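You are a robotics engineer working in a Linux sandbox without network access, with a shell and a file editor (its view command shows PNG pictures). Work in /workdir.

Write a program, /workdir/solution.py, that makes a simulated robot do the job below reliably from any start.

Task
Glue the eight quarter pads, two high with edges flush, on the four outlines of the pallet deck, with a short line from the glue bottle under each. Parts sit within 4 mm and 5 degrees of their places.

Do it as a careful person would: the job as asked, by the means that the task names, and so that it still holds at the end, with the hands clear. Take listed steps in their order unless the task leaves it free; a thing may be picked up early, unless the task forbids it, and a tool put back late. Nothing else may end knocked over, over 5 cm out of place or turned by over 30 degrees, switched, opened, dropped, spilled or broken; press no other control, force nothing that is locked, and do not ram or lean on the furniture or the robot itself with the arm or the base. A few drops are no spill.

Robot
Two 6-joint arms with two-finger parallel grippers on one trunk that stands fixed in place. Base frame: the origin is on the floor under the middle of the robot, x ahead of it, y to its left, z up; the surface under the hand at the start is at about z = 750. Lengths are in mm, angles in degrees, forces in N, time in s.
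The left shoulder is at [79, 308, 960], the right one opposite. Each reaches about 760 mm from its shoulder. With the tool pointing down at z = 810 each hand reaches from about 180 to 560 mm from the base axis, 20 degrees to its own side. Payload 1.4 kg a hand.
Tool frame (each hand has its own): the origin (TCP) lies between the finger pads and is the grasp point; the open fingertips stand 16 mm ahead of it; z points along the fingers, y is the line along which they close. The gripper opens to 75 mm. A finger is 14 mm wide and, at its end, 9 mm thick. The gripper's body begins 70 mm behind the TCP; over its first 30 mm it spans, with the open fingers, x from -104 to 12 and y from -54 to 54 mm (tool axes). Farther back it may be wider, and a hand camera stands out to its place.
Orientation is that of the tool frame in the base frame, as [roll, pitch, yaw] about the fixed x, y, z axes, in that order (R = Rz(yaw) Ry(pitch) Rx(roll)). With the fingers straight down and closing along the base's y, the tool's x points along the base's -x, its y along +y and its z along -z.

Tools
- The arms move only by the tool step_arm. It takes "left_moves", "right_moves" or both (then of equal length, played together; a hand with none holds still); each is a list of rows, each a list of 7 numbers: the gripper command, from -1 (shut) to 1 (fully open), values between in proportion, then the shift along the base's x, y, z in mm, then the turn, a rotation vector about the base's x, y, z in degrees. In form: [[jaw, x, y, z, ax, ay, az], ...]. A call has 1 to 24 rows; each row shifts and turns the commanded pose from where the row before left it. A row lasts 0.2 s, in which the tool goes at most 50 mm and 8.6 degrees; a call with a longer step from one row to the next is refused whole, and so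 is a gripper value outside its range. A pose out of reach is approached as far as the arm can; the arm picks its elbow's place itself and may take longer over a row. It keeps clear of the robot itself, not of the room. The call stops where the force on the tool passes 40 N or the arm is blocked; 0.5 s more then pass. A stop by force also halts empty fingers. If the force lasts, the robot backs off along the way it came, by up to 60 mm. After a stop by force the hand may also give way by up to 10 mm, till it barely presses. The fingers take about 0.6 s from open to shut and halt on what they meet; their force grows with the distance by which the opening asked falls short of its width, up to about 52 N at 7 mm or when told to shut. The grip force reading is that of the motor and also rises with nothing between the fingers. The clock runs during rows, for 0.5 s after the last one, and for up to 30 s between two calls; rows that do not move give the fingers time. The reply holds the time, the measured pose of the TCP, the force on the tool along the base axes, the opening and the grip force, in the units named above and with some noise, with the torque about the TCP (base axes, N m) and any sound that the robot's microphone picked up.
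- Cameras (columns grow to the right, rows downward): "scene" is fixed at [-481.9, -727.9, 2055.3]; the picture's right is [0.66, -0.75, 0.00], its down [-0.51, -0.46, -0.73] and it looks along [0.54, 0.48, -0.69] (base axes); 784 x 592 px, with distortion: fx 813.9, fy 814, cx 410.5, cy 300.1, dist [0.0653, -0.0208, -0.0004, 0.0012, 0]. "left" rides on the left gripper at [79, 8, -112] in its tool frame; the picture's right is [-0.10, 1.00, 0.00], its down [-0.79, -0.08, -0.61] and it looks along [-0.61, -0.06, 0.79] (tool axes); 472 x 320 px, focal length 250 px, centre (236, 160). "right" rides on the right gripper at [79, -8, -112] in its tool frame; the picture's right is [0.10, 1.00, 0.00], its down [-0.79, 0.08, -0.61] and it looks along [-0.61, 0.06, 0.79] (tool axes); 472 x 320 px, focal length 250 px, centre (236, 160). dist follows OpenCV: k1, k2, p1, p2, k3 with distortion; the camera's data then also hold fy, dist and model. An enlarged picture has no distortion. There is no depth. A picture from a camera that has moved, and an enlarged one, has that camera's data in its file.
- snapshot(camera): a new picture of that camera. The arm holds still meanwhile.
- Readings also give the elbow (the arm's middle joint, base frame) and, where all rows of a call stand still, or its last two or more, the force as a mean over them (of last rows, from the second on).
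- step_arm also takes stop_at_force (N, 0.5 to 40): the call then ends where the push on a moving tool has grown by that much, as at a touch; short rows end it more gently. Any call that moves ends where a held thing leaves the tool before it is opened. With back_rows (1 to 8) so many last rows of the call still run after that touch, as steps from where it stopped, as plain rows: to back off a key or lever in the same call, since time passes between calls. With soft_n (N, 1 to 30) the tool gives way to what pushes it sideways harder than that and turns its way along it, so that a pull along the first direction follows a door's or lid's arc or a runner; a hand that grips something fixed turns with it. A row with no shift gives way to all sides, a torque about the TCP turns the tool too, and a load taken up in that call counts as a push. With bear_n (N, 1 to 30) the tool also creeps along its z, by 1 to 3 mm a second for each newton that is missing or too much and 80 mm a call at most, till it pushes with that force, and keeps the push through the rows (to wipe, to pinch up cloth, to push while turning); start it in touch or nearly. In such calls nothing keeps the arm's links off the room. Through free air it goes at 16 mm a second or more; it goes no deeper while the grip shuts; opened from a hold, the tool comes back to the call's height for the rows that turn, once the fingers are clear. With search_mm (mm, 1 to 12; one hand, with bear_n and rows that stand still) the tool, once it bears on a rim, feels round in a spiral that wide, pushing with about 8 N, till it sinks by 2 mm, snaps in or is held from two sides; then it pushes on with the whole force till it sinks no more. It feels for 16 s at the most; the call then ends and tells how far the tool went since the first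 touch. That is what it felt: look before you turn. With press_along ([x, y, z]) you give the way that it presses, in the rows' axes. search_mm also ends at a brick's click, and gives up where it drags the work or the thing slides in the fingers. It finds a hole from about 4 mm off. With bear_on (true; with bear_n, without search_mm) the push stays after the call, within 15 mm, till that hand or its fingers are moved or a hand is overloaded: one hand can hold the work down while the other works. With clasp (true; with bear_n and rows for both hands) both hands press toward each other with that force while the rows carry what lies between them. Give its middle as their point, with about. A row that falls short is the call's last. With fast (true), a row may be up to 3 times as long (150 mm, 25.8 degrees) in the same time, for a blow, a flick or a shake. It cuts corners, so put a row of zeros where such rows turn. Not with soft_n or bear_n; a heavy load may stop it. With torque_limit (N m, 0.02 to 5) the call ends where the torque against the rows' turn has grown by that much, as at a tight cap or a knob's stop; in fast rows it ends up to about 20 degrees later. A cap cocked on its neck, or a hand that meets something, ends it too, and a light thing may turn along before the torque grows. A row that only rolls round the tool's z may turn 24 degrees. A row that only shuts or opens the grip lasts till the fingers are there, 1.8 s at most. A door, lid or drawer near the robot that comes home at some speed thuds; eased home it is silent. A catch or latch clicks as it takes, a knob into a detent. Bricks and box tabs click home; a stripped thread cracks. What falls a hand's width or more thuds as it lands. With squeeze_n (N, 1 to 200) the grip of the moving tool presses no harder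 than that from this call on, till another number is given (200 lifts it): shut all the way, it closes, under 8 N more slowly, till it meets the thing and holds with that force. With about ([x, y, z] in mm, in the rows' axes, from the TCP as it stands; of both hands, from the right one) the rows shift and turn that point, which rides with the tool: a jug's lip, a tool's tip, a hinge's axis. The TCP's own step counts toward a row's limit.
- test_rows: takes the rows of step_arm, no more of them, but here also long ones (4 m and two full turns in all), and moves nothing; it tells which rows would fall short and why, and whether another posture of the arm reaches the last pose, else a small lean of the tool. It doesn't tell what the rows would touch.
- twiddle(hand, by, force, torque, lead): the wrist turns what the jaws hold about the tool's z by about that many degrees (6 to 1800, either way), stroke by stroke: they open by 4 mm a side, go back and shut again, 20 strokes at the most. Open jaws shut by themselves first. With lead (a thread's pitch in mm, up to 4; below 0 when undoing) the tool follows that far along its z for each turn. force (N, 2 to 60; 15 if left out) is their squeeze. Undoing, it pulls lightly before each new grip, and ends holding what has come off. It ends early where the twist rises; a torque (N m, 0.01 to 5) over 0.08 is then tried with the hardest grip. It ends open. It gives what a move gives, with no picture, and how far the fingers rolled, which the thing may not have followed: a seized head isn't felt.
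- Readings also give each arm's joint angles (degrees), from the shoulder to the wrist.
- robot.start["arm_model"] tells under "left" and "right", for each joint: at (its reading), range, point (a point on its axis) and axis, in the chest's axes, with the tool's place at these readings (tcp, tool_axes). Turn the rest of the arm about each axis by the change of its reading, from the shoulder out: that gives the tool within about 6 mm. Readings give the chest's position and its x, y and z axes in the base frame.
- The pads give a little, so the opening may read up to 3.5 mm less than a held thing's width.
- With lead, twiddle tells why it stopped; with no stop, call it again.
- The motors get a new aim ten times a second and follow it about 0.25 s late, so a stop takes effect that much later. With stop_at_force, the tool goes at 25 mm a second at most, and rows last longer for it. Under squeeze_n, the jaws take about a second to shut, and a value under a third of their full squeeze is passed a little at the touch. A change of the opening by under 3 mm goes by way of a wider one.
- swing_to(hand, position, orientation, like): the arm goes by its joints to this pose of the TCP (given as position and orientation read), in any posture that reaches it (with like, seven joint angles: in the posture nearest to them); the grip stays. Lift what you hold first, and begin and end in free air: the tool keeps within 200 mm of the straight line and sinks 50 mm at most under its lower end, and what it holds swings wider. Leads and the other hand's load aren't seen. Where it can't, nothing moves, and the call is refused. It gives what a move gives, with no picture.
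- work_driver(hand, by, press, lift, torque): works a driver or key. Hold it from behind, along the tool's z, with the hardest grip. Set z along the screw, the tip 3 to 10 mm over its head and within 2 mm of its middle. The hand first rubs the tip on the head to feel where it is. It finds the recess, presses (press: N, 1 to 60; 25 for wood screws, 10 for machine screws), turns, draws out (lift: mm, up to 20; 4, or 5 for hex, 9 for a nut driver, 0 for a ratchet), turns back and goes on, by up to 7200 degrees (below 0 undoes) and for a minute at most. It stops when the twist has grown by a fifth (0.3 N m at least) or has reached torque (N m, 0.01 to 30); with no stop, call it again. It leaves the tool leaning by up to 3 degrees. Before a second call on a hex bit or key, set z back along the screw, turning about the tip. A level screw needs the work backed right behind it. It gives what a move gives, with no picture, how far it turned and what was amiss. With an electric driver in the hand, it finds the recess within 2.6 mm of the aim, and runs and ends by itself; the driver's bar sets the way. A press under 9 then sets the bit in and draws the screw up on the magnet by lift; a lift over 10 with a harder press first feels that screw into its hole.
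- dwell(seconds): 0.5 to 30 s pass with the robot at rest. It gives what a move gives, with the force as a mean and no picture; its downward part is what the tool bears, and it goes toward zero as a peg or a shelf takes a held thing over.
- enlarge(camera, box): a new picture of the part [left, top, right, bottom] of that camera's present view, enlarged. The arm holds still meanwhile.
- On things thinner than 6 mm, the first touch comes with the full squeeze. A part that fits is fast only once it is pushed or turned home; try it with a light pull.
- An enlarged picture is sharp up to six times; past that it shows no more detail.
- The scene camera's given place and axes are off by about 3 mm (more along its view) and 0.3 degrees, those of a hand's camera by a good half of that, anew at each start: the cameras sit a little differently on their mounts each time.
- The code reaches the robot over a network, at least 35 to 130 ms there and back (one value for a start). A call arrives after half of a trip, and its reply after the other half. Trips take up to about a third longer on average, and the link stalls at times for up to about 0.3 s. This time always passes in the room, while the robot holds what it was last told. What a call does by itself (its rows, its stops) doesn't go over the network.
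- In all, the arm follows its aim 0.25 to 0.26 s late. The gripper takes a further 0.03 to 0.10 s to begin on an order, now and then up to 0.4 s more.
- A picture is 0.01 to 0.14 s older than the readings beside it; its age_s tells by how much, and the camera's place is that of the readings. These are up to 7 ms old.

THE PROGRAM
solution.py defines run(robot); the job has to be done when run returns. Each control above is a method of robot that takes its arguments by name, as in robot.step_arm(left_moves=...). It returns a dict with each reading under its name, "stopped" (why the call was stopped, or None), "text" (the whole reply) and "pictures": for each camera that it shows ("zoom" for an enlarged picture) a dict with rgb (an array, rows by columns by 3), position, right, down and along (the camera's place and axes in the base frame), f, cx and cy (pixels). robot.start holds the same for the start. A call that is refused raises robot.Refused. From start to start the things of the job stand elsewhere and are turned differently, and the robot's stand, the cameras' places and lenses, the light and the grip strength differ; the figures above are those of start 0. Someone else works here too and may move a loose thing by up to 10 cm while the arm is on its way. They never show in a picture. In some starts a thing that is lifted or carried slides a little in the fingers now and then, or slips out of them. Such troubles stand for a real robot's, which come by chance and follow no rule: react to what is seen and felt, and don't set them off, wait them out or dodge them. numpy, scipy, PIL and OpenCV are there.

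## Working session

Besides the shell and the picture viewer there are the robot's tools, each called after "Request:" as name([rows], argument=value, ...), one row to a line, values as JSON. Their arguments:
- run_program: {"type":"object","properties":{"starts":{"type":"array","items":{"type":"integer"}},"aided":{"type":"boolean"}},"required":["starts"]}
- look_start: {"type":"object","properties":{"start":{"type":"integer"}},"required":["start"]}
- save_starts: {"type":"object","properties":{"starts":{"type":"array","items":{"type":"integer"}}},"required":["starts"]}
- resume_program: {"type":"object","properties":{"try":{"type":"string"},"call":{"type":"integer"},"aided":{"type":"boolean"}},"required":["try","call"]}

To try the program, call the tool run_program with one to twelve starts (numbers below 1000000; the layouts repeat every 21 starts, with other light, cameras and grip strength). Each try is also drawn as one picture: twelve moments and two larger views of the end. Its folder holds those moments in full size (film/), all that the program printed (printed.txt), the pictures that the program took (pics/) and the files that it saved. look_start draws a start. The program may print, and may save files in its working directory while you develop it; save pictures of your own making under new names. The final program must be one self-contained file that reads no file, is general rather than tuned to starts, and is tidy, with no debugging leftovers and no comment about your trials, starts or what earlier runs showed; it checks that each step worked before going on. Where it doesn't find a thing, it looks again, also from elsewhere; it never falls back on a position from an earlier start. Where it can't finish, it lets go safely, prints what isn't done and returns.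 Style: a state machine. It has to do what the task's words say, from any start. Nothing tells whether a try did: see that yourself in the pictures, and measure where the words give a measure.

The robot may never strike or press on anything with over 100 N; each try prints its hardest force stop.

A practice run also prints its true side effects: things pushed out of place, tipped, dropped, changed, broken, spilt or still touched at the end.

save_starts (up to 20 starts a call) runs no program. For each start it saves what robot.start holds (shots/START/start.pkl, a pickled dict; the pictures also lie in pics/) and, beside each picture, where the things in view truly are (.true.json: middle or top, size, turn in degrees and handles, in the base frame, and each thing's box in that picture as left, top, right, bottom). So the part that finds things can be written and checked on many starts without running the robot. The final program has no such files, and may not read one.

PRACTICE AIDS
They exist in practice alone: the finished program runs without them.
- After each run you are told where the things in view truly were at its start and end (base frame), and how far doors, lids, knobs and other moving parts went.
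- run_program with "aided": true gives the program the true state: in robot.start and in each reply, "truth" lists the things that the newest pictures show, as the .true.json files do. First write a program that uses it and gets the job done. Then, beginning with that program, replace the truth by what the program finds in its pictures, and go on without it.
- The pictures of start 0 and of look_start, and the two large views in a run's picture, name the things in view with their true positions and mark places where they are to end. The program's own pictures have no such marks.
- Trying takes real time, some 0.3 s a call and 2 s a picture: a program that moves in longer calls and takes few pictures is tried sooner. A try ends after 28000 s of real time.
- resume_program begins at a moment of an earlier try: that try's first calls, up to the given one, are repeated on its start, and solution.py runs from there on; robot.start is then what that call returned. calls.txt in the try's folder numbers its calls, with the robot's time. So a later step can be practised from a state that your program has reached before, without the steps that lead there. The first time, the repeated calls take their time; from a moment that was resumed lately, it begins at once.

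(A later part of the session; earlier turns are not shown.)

Request:
run_program(starts=[22,23,26,29,32,34,35,36,37,40,41], aided=true)

```text
start 22: the program ran to its end; ended at 806 s after 483 calls; force stops 0; side effects: none; picture: runs/027_start22/film.png
truly, at the start (base frame, mm): quarter pad middle [310.0, -164.0, 765.0], turned -19.0 degrees; quarter pad middle [299.0, 409.0, 765.0], turned -85.0 degrees; quarter pad middle [423.0, -177.0, 765.0], turned -88.0 degrees; quarter pad middle [377.0, 374.0, 765.0], turned -86.0 degrees; quarter pad middle [534.0, -126.0, 765.0], turned -118.0 degrees; quarter pad middle [619.0, 269.0, 765.0], turned -87.0 degrees; quarter pad middle [637.0, -94.0, 765.0], turned 86.0 degrees; quarter pad middle [497.0, 416.0, 765.0], turned 115.0 degrees; short wall middle [314.0, 655.0, 808.0], turned -90.0 degrees; short wall middle [347.0, 655.0, 808.0], turned -90.0 degrees; white divider middle [380.0, 655.0, 800.0], turned -90.0 degrees; long wall middle [413.0, 655.0, 808.0], turned -90.0 degrees; long wall middle [446.0, 655.0, 808.0], turned -90.0 degrees; corner post middle [545.0, 650.0, 821.0], turned 90.0 degrees; foam-tipped glue bottle middle [595.0, 30.0, 839.0], turned -90.0 degrees; corner protector middle [445.0, -452.0, 830.0], turned 10.0 degrees
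truly, at the end (base frame, mm): quarter pad middle [352.0, 33.0, 789.0], turned 90.0 degrees; quarter pad middle [476.0, 209.0, 789.0], turned 90.0 degrees; quarter pad middle [353.0, 34.0, 820.0], turned -90.0 degrees; quarter pad middle [352.0, 208.0, 788.0], turned 90.0 degrees; quarter pad middle [475.0, 32.0, 788.0], turned -90.0 degrees; quarter pad middle [479.0, 207.0, 819.0], turned -90.0 degrees; quarter pad middle [474.0, 29.0, 818.0], turned 90.0 degrees; quarter pad middle [352.0, 209.0, 819.0], turned 90.0 degrees; corner protector middle [445.0, -452.0, 830.0], turned 10.0 degrees; white divider middle [380.0, 655.0, 800.0], turned -90.0 degrees; long wall middle [413.0, 655.0, 808.0], turned -90.0 degrees; long wall middle [446.0, 655.0, 808.0], turned -90.0 degrees; skew-cut single-ply offcut middle [572.0, -642.0, 925.0], turned 51.0 degrees
All eight pads are glued on.
cpu 46 time 806

start 23: the program ran to its end; ended at 711 s after 414 calls; force stops 0; side effects: none; picture: runs/027_start23/film.png
truly, at the start (base frame, mm): quarter pad middle [310.0, -187.0, 765.0], turned 136.0 degrees; quarter pad middle [307.0, 505.0, 765.0], turned 40.0 degrees; quarter pad middle [423.0, -108.0, 765.0], turned -85.0 degrees; quarter pad middle [425.0, 451.0, 765.0], turned -105.0 degrees; quarter pad middle [502.0, -101.0, 765.0], turned -88.0 degrees; quarter pad middle [607.0, 195.0, 765.0], turned -67.0 degrees; quarter pad middle [614.0, -50.0, 765.0], turned -172.0 degrees; quarter pad middle [601.0, 424.0, 765.0], turned 33.0 degrees; corner protector middle [445.0, -402.0, 830.0], turned 10.0 degrees; short wall middle [314.0, 705.0, 808.0], turned -90.0 degrees; short wall middle [347.0, 705.0, 808.0], turned -90.0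 degrees; white divider middle [380.0, 705.0, 800.0], turned -90.0 degrees; long wall middle [413.0, 705.0, 808.0], turned -90.0 degrees; long wall middle [446.0, 705.0, 808.0], turned -90.0 degrees; pallet deck middle [415.0, 170.0, 765.0], turned -90.0 degrees; corner post middle [545.0, 640.0, 821.0], turned 180.0 degrees
truly, at the end (base frame, mm): quarter pad middle [355.0, 83.0, 819.0], turned -90.0 degrees; quarter pad middle [354.0, 261.0, 819.0], turned -90.0 degrees; quarter pad middle [478.0, 260.0, 788.0], turned -90.0 degrees; quarter pad middle [355.0, 260.0, 789.0], turned 90.0 degrees; quarter pad middle [354.0, 83.0, 788.0], turned -90.0 degrees; quarter pad middle [478.0, 261.0, 819.0], turned -90.0 degrees; quarter pad middle [478.0, 84.0, 788.0], turned -90.0 degrees; quarter pad middle [478.0, 82.0, 819.0], turned -90.0 degrees; corner protector middle [445.0, -402.0, 830.0], turned 10.0 degrees; short wall middle [347.0, 705.0, 808.0], turned -90.0 degrees; white divider middle [380.0, 705.0, 800.0], turned -90.0 degrees; long wall middle [413.0, 705.0, 808.0], turned -90.0 degrees; long wall middle [446.0, 705.0, 808.0], turned -90.0 degrees; skew-cut single-ply offcut middle [572.0, -592.0, 925.0], turned 51.0 degrees; corner post middle [545.0, 640.0, 821.0], turned 180.0 degrees
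All eight pads are glued on.
cpu 39 time 710

start 26: the program ran to its end; ended at 751 s after 423 calls; force stops 0; side effects: none; picture: runs/027_start26/film.png
truly, at the start (base frame, mm): quarter pad middle [326.0, -95.0, 765.0], turned -95.0 degrees; quarter pad middle [301.0, 478.0, 765.0], turned -55.0 degrees; quarter pad middle [405.0, -49.0, 765.0], turned -92.0 degrees; quarter pad middle [405.0, 458.0, 765.0], turned -96.0 degrees; quarter pad middle [500.0, -33.0, 765.0], turned -114.0 degrees; quarter pad middle [492.0, 491.0, 765.0], turned -79.0 degrees; quarter pad middle [687.0, 4.0, 765.0], turned 171.0 degrees; quarter pad middle [616.0, 464.0, 765.0], turned -96.0 degrees; corner protector middle [445.0, -352.0, 830.0], turned 10.0 degrees; short wall middle [314.0, 755.0, 808.0], turned -90.0 degrees; short wall middle [347.0, 755.0, 808.0], turned -90.0 degrees; foam-tipped glue bottle middle [595.0, 130.0, 839.0], turned -90.0 degrees; white divider middle [380.0, 755.0, 800.0], turned -90.0 degrees; long wall middle [413.0, 755.0, 808.0], turned -90.0 degrees; pallet deck middle [415.0, 220.0, 765.0], turned -90.0 degrees; long wall middle [446.0, 755.0, 808.0], turned -90.0 degrees
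truly, at the end (base frame, mm): quarter pad middle [355.0, 130.0, 819.0], turned -90.0 degrees; quarter pad middle [477.0, 307.0, 819.0], turned 90.0 degrees; quarter pad middle [477.0, 130.0, 789.0], turned -90.0 degrees; quarter pad middle [354.0, 309.0, 788.0], turned -89.0 degrees; quarter pad middle [354.0, 130.0, 788.0], turned -90.0 degrees; quarter pad middle [476.0, 306.0, 789.0], turned -90.0 degrees; quarter pad middle [477.0, 129.0, 819.0], turned 90.0 degrees; quarter pad middle [354.0, 308.0, 818.0], turned -90.0 degrees; corner protector middle [445.0, -352.0, 830.0], turned 10.0 degrees; skew-cut single-ply offcut middle [572.0, -542.0, 925.0], turned 51.0 degrees
All eight pads are glued on.
cpu 50 time 751

start 29: the program ran to its end; ended at 947 s after 502 calls; force stops 0; side effects: none; picture: runs/027_start29/film.png
truly, at the start (base frame, mm): quarter pad middle [360.0, -286.0, 765.0], turned 21.0 degrees; quarter pad middle [357.0, 260.0, 765.0], turned 56.0 degrees; quarter pad middle [465.0, -266.0, 765.0], turned -85.0 degrees; quarter pad middle [493.0, 265.0, 765.0], turned -118.0 degrees; quarter pad middle [561.0, -244.0, 765.0], turned -70.0 degrees; quarter pad middle [620.0, 282.0, 765.0], turned -137.0 degrees; quarter pad middle [676.0, -210.0, 765.0], turned 131.0 degrees; quarter pad middle [651.0, 114.0, 765.0], turned -14.0 degrees; short wall middle [364.0, 555.0, 808.0], turned -90.0 degrees; short wall middle [397.0, 555.0, 808.0], turned -90.0 degrees; white divider middle [430.0, 555.0, 800.0], turned -90.0 degrees; long wall middle [463.0, 555.0, 808.0], turned -90.0 degrees; long wall middle [496.0, 555.0, 808.0], turned -90.0 degrees; corner protector middle [495.0, -552.0, 830.0], turned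 10.0 degrees; corner post middle [595.0, 490.0, 821.0], turned 180.0 degrees; corner post middle [595.0, 550.0, 821.0], turned 90.0 degrees
truly, at the end (base frame, mm): quarter pad middle [403.0, -68.0, 818.0], turned 91.0 degrees; quarter pad middle [404.0, 109.0, 819.0], turned -90.0 degrees; quarter pad middle [404.0, -68.0, 788.0], turned -90.0 degrees; quarter pad middle [402.0, 109.0, 789.0], turned 90.0 degrees; quarter pad middle [527.0, -68.0, 788.0], turned 90.0 degrees; quarter pad middle [526.0, 108.0, 788.0], turned 90.0 degrees; quarter pad middle [526.0, -68.0, 819.0], turned -90.0 degrees; quarter pad middle [527.0, 106.0, 820.0], turned -90.0 degrees; short wall middle [364.0, 555.0, 808.0], turned -90.0 degrees; short wall middle [397.0, 555.0, 808.0], turned -90.0 degrees; white divider middle [430.0, 555.0, 800.0], turned -90.0 degrees; corner protector middle [495.0, -552.0, 830.0], turned 10.0 degrees; long wall middle [463.0, 555.0, 808.0], turned -90.0 degrees; long wall middle [496.0, 555.0, 808.0], turned -90.0 degrees
All eight pads are glued on.
cpu 61 time 947

start 32: the program ran to its end; ended at 823 s after 489 calls; force stops 0; side effects: none; picture: runs/027_start32/film.png
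truly, at the start (base frame, mm): quarter pad middle [319.0, -272.0, 765.0], turned -99.0 degrees; quarter pad middle [329.0, 371.0, 765.0], turned 99.0 degrees; quarter pad middle [422.0, -178.0, 765.0], turned -89.0 degrees; quarter pad middle [420.0, 310.0, 765.0], turned -84.0 degrees; quarter pad middle [524.0, -165.0, 765.0], turned -93.0 degrees; quarter pad middle [603.0, 236.0, 765.0], turned -66.0 degrees; quarter pad middle [687.0, -168.0, 765.0], turned -95.0 degrees; quarter pad middle [572.0, 372.0, 765.0], turned -59.0 degrees; short wall middle [314.0, 605.0, 808.0], turned -90.0 degrees; short wall middle [347.0, 605.0, 808.0], turned -90.0 degrees; white divider middle [380.0, 605.0, 800.0], turned -90.0 degrees; long wall middle [413.0, 605.0, 808.0], turned -90.0 degrees; long wall middle [446.0, 605.0, 808.0], turned -90.0 degrees; corner post middle [545.0, 540.0, 821.0], turned 180.0 degrees; corner protector middle [445.0, -502.0, 830.0], turned 10.0 degrees; corner post middle [545.0, 600.0, 821.0], turned 90.0 degrees
truly, at the end (base frame, mm): quarter pad middle [355.0, -16.0, 819.0], turned -90.0 degrees; quarter pad middle [355.0, 160.0, 819.0], turned 90.0 degrees; quarter pad middle [355.0, -17.0, 788.0], turned -90.0 degrees; quarter pad middle [355.0, 159.0, 789.0], turned -90.0 degrees; quarter pad middle [477.0, -19.0, 788.0], turned -90.0 degrees; quarter pad middle [479.0, 159.0, 819.0], turned -90.0 degrees; quarter pad middle [478.0, -19.0, 818.0], turned -90.0 degrees; quarter pad middle [477.0, 159.0, 789.0], turned 90.0 degrees; short wall middle [314.0, 605.0, 808.0], turned -90.0 degrees; short wall middle [347.0, 605.0, 808.0], turned -90.0 degrees; white divider middle [380.0, 605.0, 800.0], turned -90.0 degrees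; corner protector middle [445.0, -502.0, 830.0], turned 10.0 degrees; long wall middle [413.0, 605.0, 808.0], turned -90.0 degrees; long wall middle [446.0, 605.0, 808.0], turned -90.0 degrees; corner post middle [545.0, 540.0, 821.0], turned 180.0 degrees; corner post middle [545.0, 600.0, 821.0], turned 90.0 degrees
All eight pads are glued on.
cpu 55 time 823

start 34: the program ran to its end; ended at 837 s after 479 calls; force stops 0; side effects: none; picture: runs/027_start34/film.png
truly, at the start (base frame, mm): quarter pad middle [389.0, -256.0, 765.0], turned 164.0 degrees; quarter pad middle [323.0, 408.0, 765.0], turned 98.0 degrees; quarter pad middle [364.0, -111.0, 765.0], turned 63.0 degrees; quarter pad middle [411.0, 394.0, 765.0], turned -92.0 degrees; quarter pad middle [604.0, -227.0, 765.0], turned 29.0 degrees; quarter pad middle [493.0, 389.0, 765.0], turned -84.0 degrees; quarter pad middle [609.0, -66.0, 765.0], turned -87.0 degrees; quarter pad middle [508.0, 489.0, 765.0], turned 1.0 degrees; short wall middle [314.0, 655.0, 808.0], turned -90.0 degrees; short wall middle [347.0, 655.0, 808.0], turned -90.0 degrees; white divider middle [380.0, 655.0, 800.0], turned -90.0 degrees; long wall middle [413.0, 655.0, 808.0], turned -90.0 degrees; long wall middle [446.0, 655.0, 808.0], turned -90.0 degrees; corner protector middle [445.0, -452.0, 830.0], turned 10.0 degrees; corner post middle [545.0, 590.0, 821.0], turned 180.0 degrees; corner post middle [545.0, 650.0, 821.0], turned 90.0 degrees
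truly, at the end (base frame, mm): quarter pad middle [354.0, 31.0, 819.0], turned -90.0 degrees; quarter pad middle [355.0, 208.0, 788.0], turned -90.0 degrees; quarter pad middle [354.0, 31.0, 788.0], turned 90.0 degrees; quarter pad middle [356.0, 207.0, 819.0], turned 90.0 degrees; quarter pad middle [478.0, 31.0, 788.0], turned 90.0 degrees; quarter pad middle [478.0, 208.0, 788.0], turned 90.0 degrees; quarter pad middle [478.0, 32.0, 819.0], turned -90.0 degrees; quarter pad middle [478.0, 207.0, 818.0], turned -90.0 degrees; short wall middle [314.0, 655.0, 808.0], turned -90.0 degrees; short wall middle [347.0, 655.0, 808.0], turned -90.0 degrees; corner protector middle [445.0, -452.0, 830.0], turned 10.0 degrees; white divider middle [380.0, 655.0, 800.0], turned -90.0 degrees; long wall middle [413.0, 655.0, 808.0], turned -90.0 degrees; long wall middle [446.0, 655.0, 808.0], turned -90.0 degrees; corner post middle [545.0, 590.0, 821.0], turned 180.0 degrees; skew-cut single-ply offcut middle [572.0, -642.0, 925.0], turned 51.0 degrees
All eight pads are glued on.
cpu 53 time 837

start 35: the program ran to its end; ended at 866 s after 483 calls; force stops 0; side effects: none; picture: runs/027_start35/film.png
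truly, at the start (base frame, mm): quarter pad middle [323.0, -153.0, 765.0], turned -108.0 degrees; quarter pad middle [331.0, 416.0, 765.0], turned 67.0 degrees; quarter pad middle [448.0, -265.0, 765.0], turned 111.0 degrees; quarter pad middle [352.0, 291.0, 765.0], turned -39.0 degrees; quarter pad middle [643.0, -300.0, 765.0], turned 150.0 degrees; quarter pad middle [457.0, 436.0, 765.0], turned -138.0 degrees; quarter pad middle [606.0, -184.0, 765.0], turned 36.0 degrees; quarter pad middle [637.0, 361.0, 765.0], turned -53.0 degrees; pallet deck middle [415.0, 70.0, 765.0], turned -90.0 degrees; corner protector middle [445.0, -502.0, 830.0], turned 10.0 degrees; foam-tipped glue bottle middle [595.0, -20.0, 839.0], turned -90.0 degrees; corner protector middle [622.0, -566.0, 830.0], turned 29.0 degrees; skew-cut single-ply offcut middle [572.0, -692.0, 925.0], turned 51.0 degrees
truly, at the end (base frame, mm): quarter pad middle [352.0, -18.0, 788.0], turned -90.0 degrees; quarter pad middle [477.0, 157.0, 819.0], turned -91.0 degrees; quarter pad middle [353.0, -19.0, 818.0], turned -90.0 degrees; quarter pad middle [354.0, 158.0, 788.0], turned -90.0 degrees; quarter pad middle [477.0, -20.0, 820.0], turned -90.0 degrees; quarter pad middle [478.0, 158.0, 788.0], turned 90.0 degrees; quarter pad middle [477.0, -18.0, 788.0], turned 90.0 degrees; quarter pad middle [354.0, 157.0, 818.0], turned -90.0 degrees; short wall middle [314.0, 605.0, 808.0], turned -90.0 degrees; short wall middle [347.0, 605.0, 808.0], turned -90.0 degrees; white divider middle [380.0, 605.0, 800.0], turned -90.0 degrees; long wall middle [413.0, 605.0, 808.0], turned -90.0 degrees; corner protector middle [445.0, -502.0, 830.0], turned 10.0 degrees; long wall middle [446.0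, 608.0, 808.0], turned -90.0 degrees; corner post middle [545.0, 540.0, 821.0], turned 180.0 degrees; corner post middle [545.0, 600.0, 821.0], turned 90.0 degrees
pick: the fingers don't get down beside the pad
All eight pads are glued on.
cpu 47 time 866

start 36: the program ran to its end; ended at 901 s after 525 calls; force stops 0; side effects: none; picture: runs/027_start36/film.png
truly, at the start (base frame, mm): quarter pad middle [315.0, -100.0, 765.0], turned -73.0 degrees; quarter pad middle [332.0, 525.0, 765.0], turned -94.0 degrees; quarter pad middle [404.0, -106.0, 765.0], turned -83.0 degrees; quarter pad middle [602.0, 599.0, 765.0], turned -87.0 degrees; quarter pad middle [489.0, -144.0, 765.0], turned -95.0 degrees; quarter pad middle [495.0, 486.0, 765.0], turned -9.0 degrees; quarter pad middle [650.0, -89.0, 765.0], turned 124.0 degrees; quarter pad middle [644.0, 388.0, 765.0], turned -116.0 degrees; corner protector middle [445.0, -352.0, 830.0], turned 10.0 degrees; pallet deck middle [415.0, 220.0, 765.0], turned -90.0 degrees; short wall middle [314.0, 755.0, 808.0], turned -90.0 degrees; short wall middle [347.0, 755.0, 808.0], turned -90.0 degrees; white divider middle [380.0, 755.0, 800.0], turned -90.0 degrees; long wall middle [413.0, 755.0, 808.0], turned -90.0 degrees; long wall middle [446.0, 755.0, 808.0], turned -90.0 degrees; corner post middle [545.0, 690.0, 821.0], turned 180.0 degrees
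truly, at the end (base frame, mm): quarter pad middle [354.0, 133.0, 789.0], turned -90.0 degrees; quarter pad middle [353.0, 307.0, 788.0], turned -90.0 degrees; quarter pad middle [478.0, 132.0, 788.0], turned -90.0 degrees; quarter pad middle [475.0, 134.0, 818.0], turned 90.0 degrees; quarter pad middle [354.0, 131.0, 819.0], turned 90.0 degrees; quarter pad middle [476.0, 306.0, 788.0], turned 90.0 degrees; quarter pad middle [353.0, 306.0, 819.0], turned -90.0 degrees; quarter pad middle [478.0, 308.0, 819.0], turned 90.0 degrees; short wall middle [314.0, 755.0, 808.0], turned -90.0 degrees; corner protector middle [445.0, -352.0, 830.0], turned 10.0 degrees; short wall middle [347.0, 755.0, 808.0], turned -90.0 degrees; white divider middle [380.0, 755.0, 800.0], turned -90.0 degrees; long wall middle [413.0, 755.0, 808.0], turned -90.0 degrees; skew-cut single-ply offcut middle [572.0, -542.0, 925.0], turned 51.0 degrees; long wall middle [446.0, 755.0, 808.0], turned -90.0 degrees
All eight pads are glued on.
cpu 71 time 901

start 37: the program ran to its end; ended at 1078 s after 617 calls; force stops 0; side effects: none; picture: runs/027_start37/film.png
truly, at the start (base frame, mm): quarter pad middle [353.0, -215.0, 765.0], turned -91.0 degrees; quarter pad middle [366.0, 278.0, 765.0], turned -2.0 degrees; quarter pad middle [421.0, -339.0, 765.0], turned 91.0 degrees; quarter pad middle [461.0, 376.0, 765.0], turned -88.0 degrees; quarter pad middle [498.0, -217.0, 765.0], turned 81.0 degrees; quarter pad middle [587.0, 333.0, 765.0], turned 114.0 degrees; quarter pad middle [643.0, -226.0, 765.0], turned -108.0 degrees; quarter pad middle [629.0, 195.0, 765.0], turned -84.0 degrees; pallet deck middle [465.0, 20.0, 765.0], turned -90.0 degrees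; corner protector middle [495.0, -552.0, 830.0], turned 10.0 degrees; foam-tipped glue bottle middle [645.0, -70.0, 839.0], turned -90.0 degrees
truly, at the end (base frame, mm): quarter pad middle [404.0, -70.0, 788.0], turned -90.0 degrees; quarter pad middle [404.0, 106.0, 789.0], turned -90.0 degrees; quarter pad middle [527.0, -67.0, 819.0], turned -90.0 degrees; quarter pad middle [526.0, 107.0, 788.0], turned 91.0 degrees; quarter pad middle [529.0, -69.0, 788.0], turned 90.0 degrees; quarter pad middle [404.0, 105.0, 820.0], turned 90.0 degrees; quarter pad middle [405.0, -71.0, 819.0], turned 90.0 degrees; quarter pad middle [525.0, 108.0, 819.0], turned -89.0 degrees; short wall middle [364.0, 555.0, 808.0], turned -90.0 degrees; short wall middle [397.0, 555.0, 808.0], turned -90.0 degrees; white divider middle [430.0, 555.0, 800.0], turned -90.0 degrees; corner protector middle [495.0, -552.0, 830.0], turned 10.0 degrees; long wall middle [463.0, 555.0, 808.0], turned -90.0 degrees; long wall middle [496.0, 555.0, 808.0], turned -90.0 degrees
pick: the fingers don't get down beside the pad
All eight pads are glued on.
cpu 52 time 1078

start 40: the program ran to its end; ended at 822 s after 475 calls; force stops 0; side effects: none; picture: runs/027_start40/film.png
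truly, at the start (base frame, mm): quarter pad middle [321.0, -128.0, 765.0], turned 124.0 degrees; quarter pad middle [327.0, 440.0, 765.0], turned -78.0 degrees; quarter pad middle [455.0, -162.0, 765.0], turned 26.0 degrees; quarter pad middle [417.0, 443.0, 765.0], turned -91.0 degrees; quarter pad middle [656.0, -252.0, 765.0], turned -126.0 degrees; quarter pad middle [555.0, 392.0, 765.0], turned -76.0 degrees; quarter pad middle [631.0, -102.0, 765.0], turned -126.0 degrees; quarter pad middle [603.0, 243.0, 765.0], turned -97.0 degrees; corner protector middle [445.0, -452.0, 830.0], turned 10.0 degrees; short wall middle [314.0, 655.0, 808.0], turned -90.0 degrees; short wall middle [347.0, 655.0, 808.0], turned -90.0 degrees; white divider middle [380.0, 655.0, 800.0], turned -90.0 degrees; long wall middle [413.0, 655.0, 808.0], turned -90.0 degrees; long wall middle [446.0, 655.0, 808.0], turned -90.0 degrees; corner post middle [545.0, 590.0, 821.0], turned 180.0 degrees; pallet deck middle [415.0, 120.0, 765.0], turned -90.0 degrees
truly, at the end (base frame, mm): quarter pad middle [356.0, 34.0, 788.0], turned -90.0 degrees; quarter pad middle [356.0, 211.0, 819.0], turned -90.0 degrees; quarter pad middle [354.0, 34.0, 819.0], turned 91.0 degrees; quarter pad middle [477.0, 211.0, 788.0], turned 90.0 degrees; quarter pad middle [477.0, 32.0, 819.0], turned -90.0 degrees; quarter pad middle [355.0, 210.0, 789.0], turned 90.0 degrees; quarter pad middle [478.0, 34.0, 788.0], turned -90.0 degrees; quarter pad middle [479.0, 211.0, 819.0], turned 90.0 degrees; short wall middle [314.0, 655.0, 808.0], turned -90.0 degrees; short wall middle [347.0, 655.0, 808.0], turned -90.0 degrees; white divider middle [380.0, 655.0, 800.0], turned -90.0 degrees; corner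 protector middle [445.0, -452.0, 830.0], turned 10.0 degrees; long wall middle [413.0, 655.0, 808.0], turned -90.0 degrees; long wall middle [446.0, 655.0, 808.0], turned -90.0 degrees; corner post middle [545.0, 590.0, 821.0], turned 180.0 degrees; skew-cut single-ply offcut middle [572.0, -642.0, 925.0], turned 51.0 degrees
All eight pads are glued on.
cpu 51 time 822

start 41: the program ran to its end; ended at 826 s after 495 calls; force stops 0; side effects: none; picture: runs/027_start41/film.png
truly, at the start (base frame, mm): quarter pad middle [339.0, -94.0, 765.0], turned -92.0 degrees; quarter pad middle [312.0, 532.0, 765.0], turned 152.0 degrees; quarter pad middle [420.0, -105.0, 765.0], turned -95.0 degrees; quarter pad middle [332.0, 405.0, 765.0], turned -90.0 degrees; quarter pad middle [514.0, -92.0, 765.0], turned -105.0 degrees; quarter pad middle [594.0, 214.0, 765.0], turned 90.0 degrees; quarter pad middle [713.0, -81.0, 765.0], turned -136.0 degrees; quarter pad middle [495.0, 466.0, 765.0], turned 169.0 degrees; short wall middle [314.0, 705.0, 808.0], turned -90.0 degrees; short wall middle [347.0, 705.0, 808.0], turned -90.0 degrees; white divider middle [380.0, 705.0, 800.0], turned -90.0 degrees; long wall middle [413.0, 705.0, 808.0], turned -90.0 degrees; corner protector middle [445.0, -402.0, 830.0], turned 10.0 degrees; long wall middle [446.0, 705.0, 808.0], turned -90.0 degrees; pallet deck middle [415.0, 170.0, 765.0], turned -90.0 degrees; corner post middle [545.0, 640.0, 821.0], turned 180.0 degrees
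truly, at the end (base frame, mm): quarter pad middle [477.0, 260.0, 788.0], turned -90.0 degrees; quarter pad middle [353.0, 261.0, 819.0], turned 90.0 degrees; quarter pad middle [353.0, 83.0, 788.0], turned -89.0 degrees; quarter pad middle [355.0, 259.0, 788.0], turned 90.0 degrees; quarter pad middle [355.0, 81.0, 818.0], turned -90.0 degrees; quarter pad middle [479.0, 259.0, 819.0], turned -90.0 degrees; quarter pad middle [479.0, 85.0, 820.0], turned -89.0 degrees; quarter pad middle [478.0, 83.0, 789.0], turned 90.0 degrees; short wall middle [314.0, 705.0, 808.0], turned -90.0 degrees; short wall middle [347.0, 705.0, 808.0], turned -90.0 degrees; corner protector middle [445.0, -402.0, 830.0], turned 10.0 degrees; white divider middle [380.0, 705.0, 800.0], turned -90.0 degrees; long wall middle [413.0, 705.0, 808.0], turned -90.0 degrees; long wall middle [446.0, 705.0, 808.0], turned -90.0 degrees; skew-cut single-ply offcut middle [572.0, -592.0, 925.0], turned 51.0 degrees; corner post middle [545.0, 640.0, 821.0], turned 180.0 degrees
All eight pads are glued on.
cpu 51 time 826
```

```bash
cd /workdir; ls; ls dev src; wc -l src/*; ls tries 2>/dev/null | tail -30
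```

```text
dev
pics
runs
shots
solution.py
src
start0
tmp
dev:
__pycache__
an1.pkl
an1.py
an2.py
an3.py
an4.py
an5.py
b_collect.py
b_test.py
b_test2.py
build.sh
cal.pkl
e1.py
e2.py
ed.py
g_collect.py
g_show.py
g_test.py
job.py
l_collect.py
l_test.py
l_test2.py
l_test3.py
l_test4.py
layouts.py
lib0.py
lint.py
logwrap.py
reach.py
rect.py
resume.py
s_test.py
t1.py
t10.py
t11.py
t12.py
t13.py
t14.py
t15.py
t16.py
t17.py
t18.py
t19.py
t2.py
t20.py
t3.py
t4.py
t5.py
t6.py
t7.py
t8.py
t9.py
t_cal.py
t_deck0.py
t_det.py
t_det2.py
t_plan.py
t_sight.py
util.py
vis0.py
x_body.py
x_collect.py
x_exp1.py
x_far.py
x_look.py
x_plate.py
x_probe.py
x_run.py
x_steps.py

src:
10_base.py
20_vision.py
30_arm.py
40_plan.py
50_job.py
  248 src/10_base.py
  387 src/20_vision.py
  309 src/30_arm.py
  455 src/40_plan.py
  464 src/50_job.py
 1863 total
```

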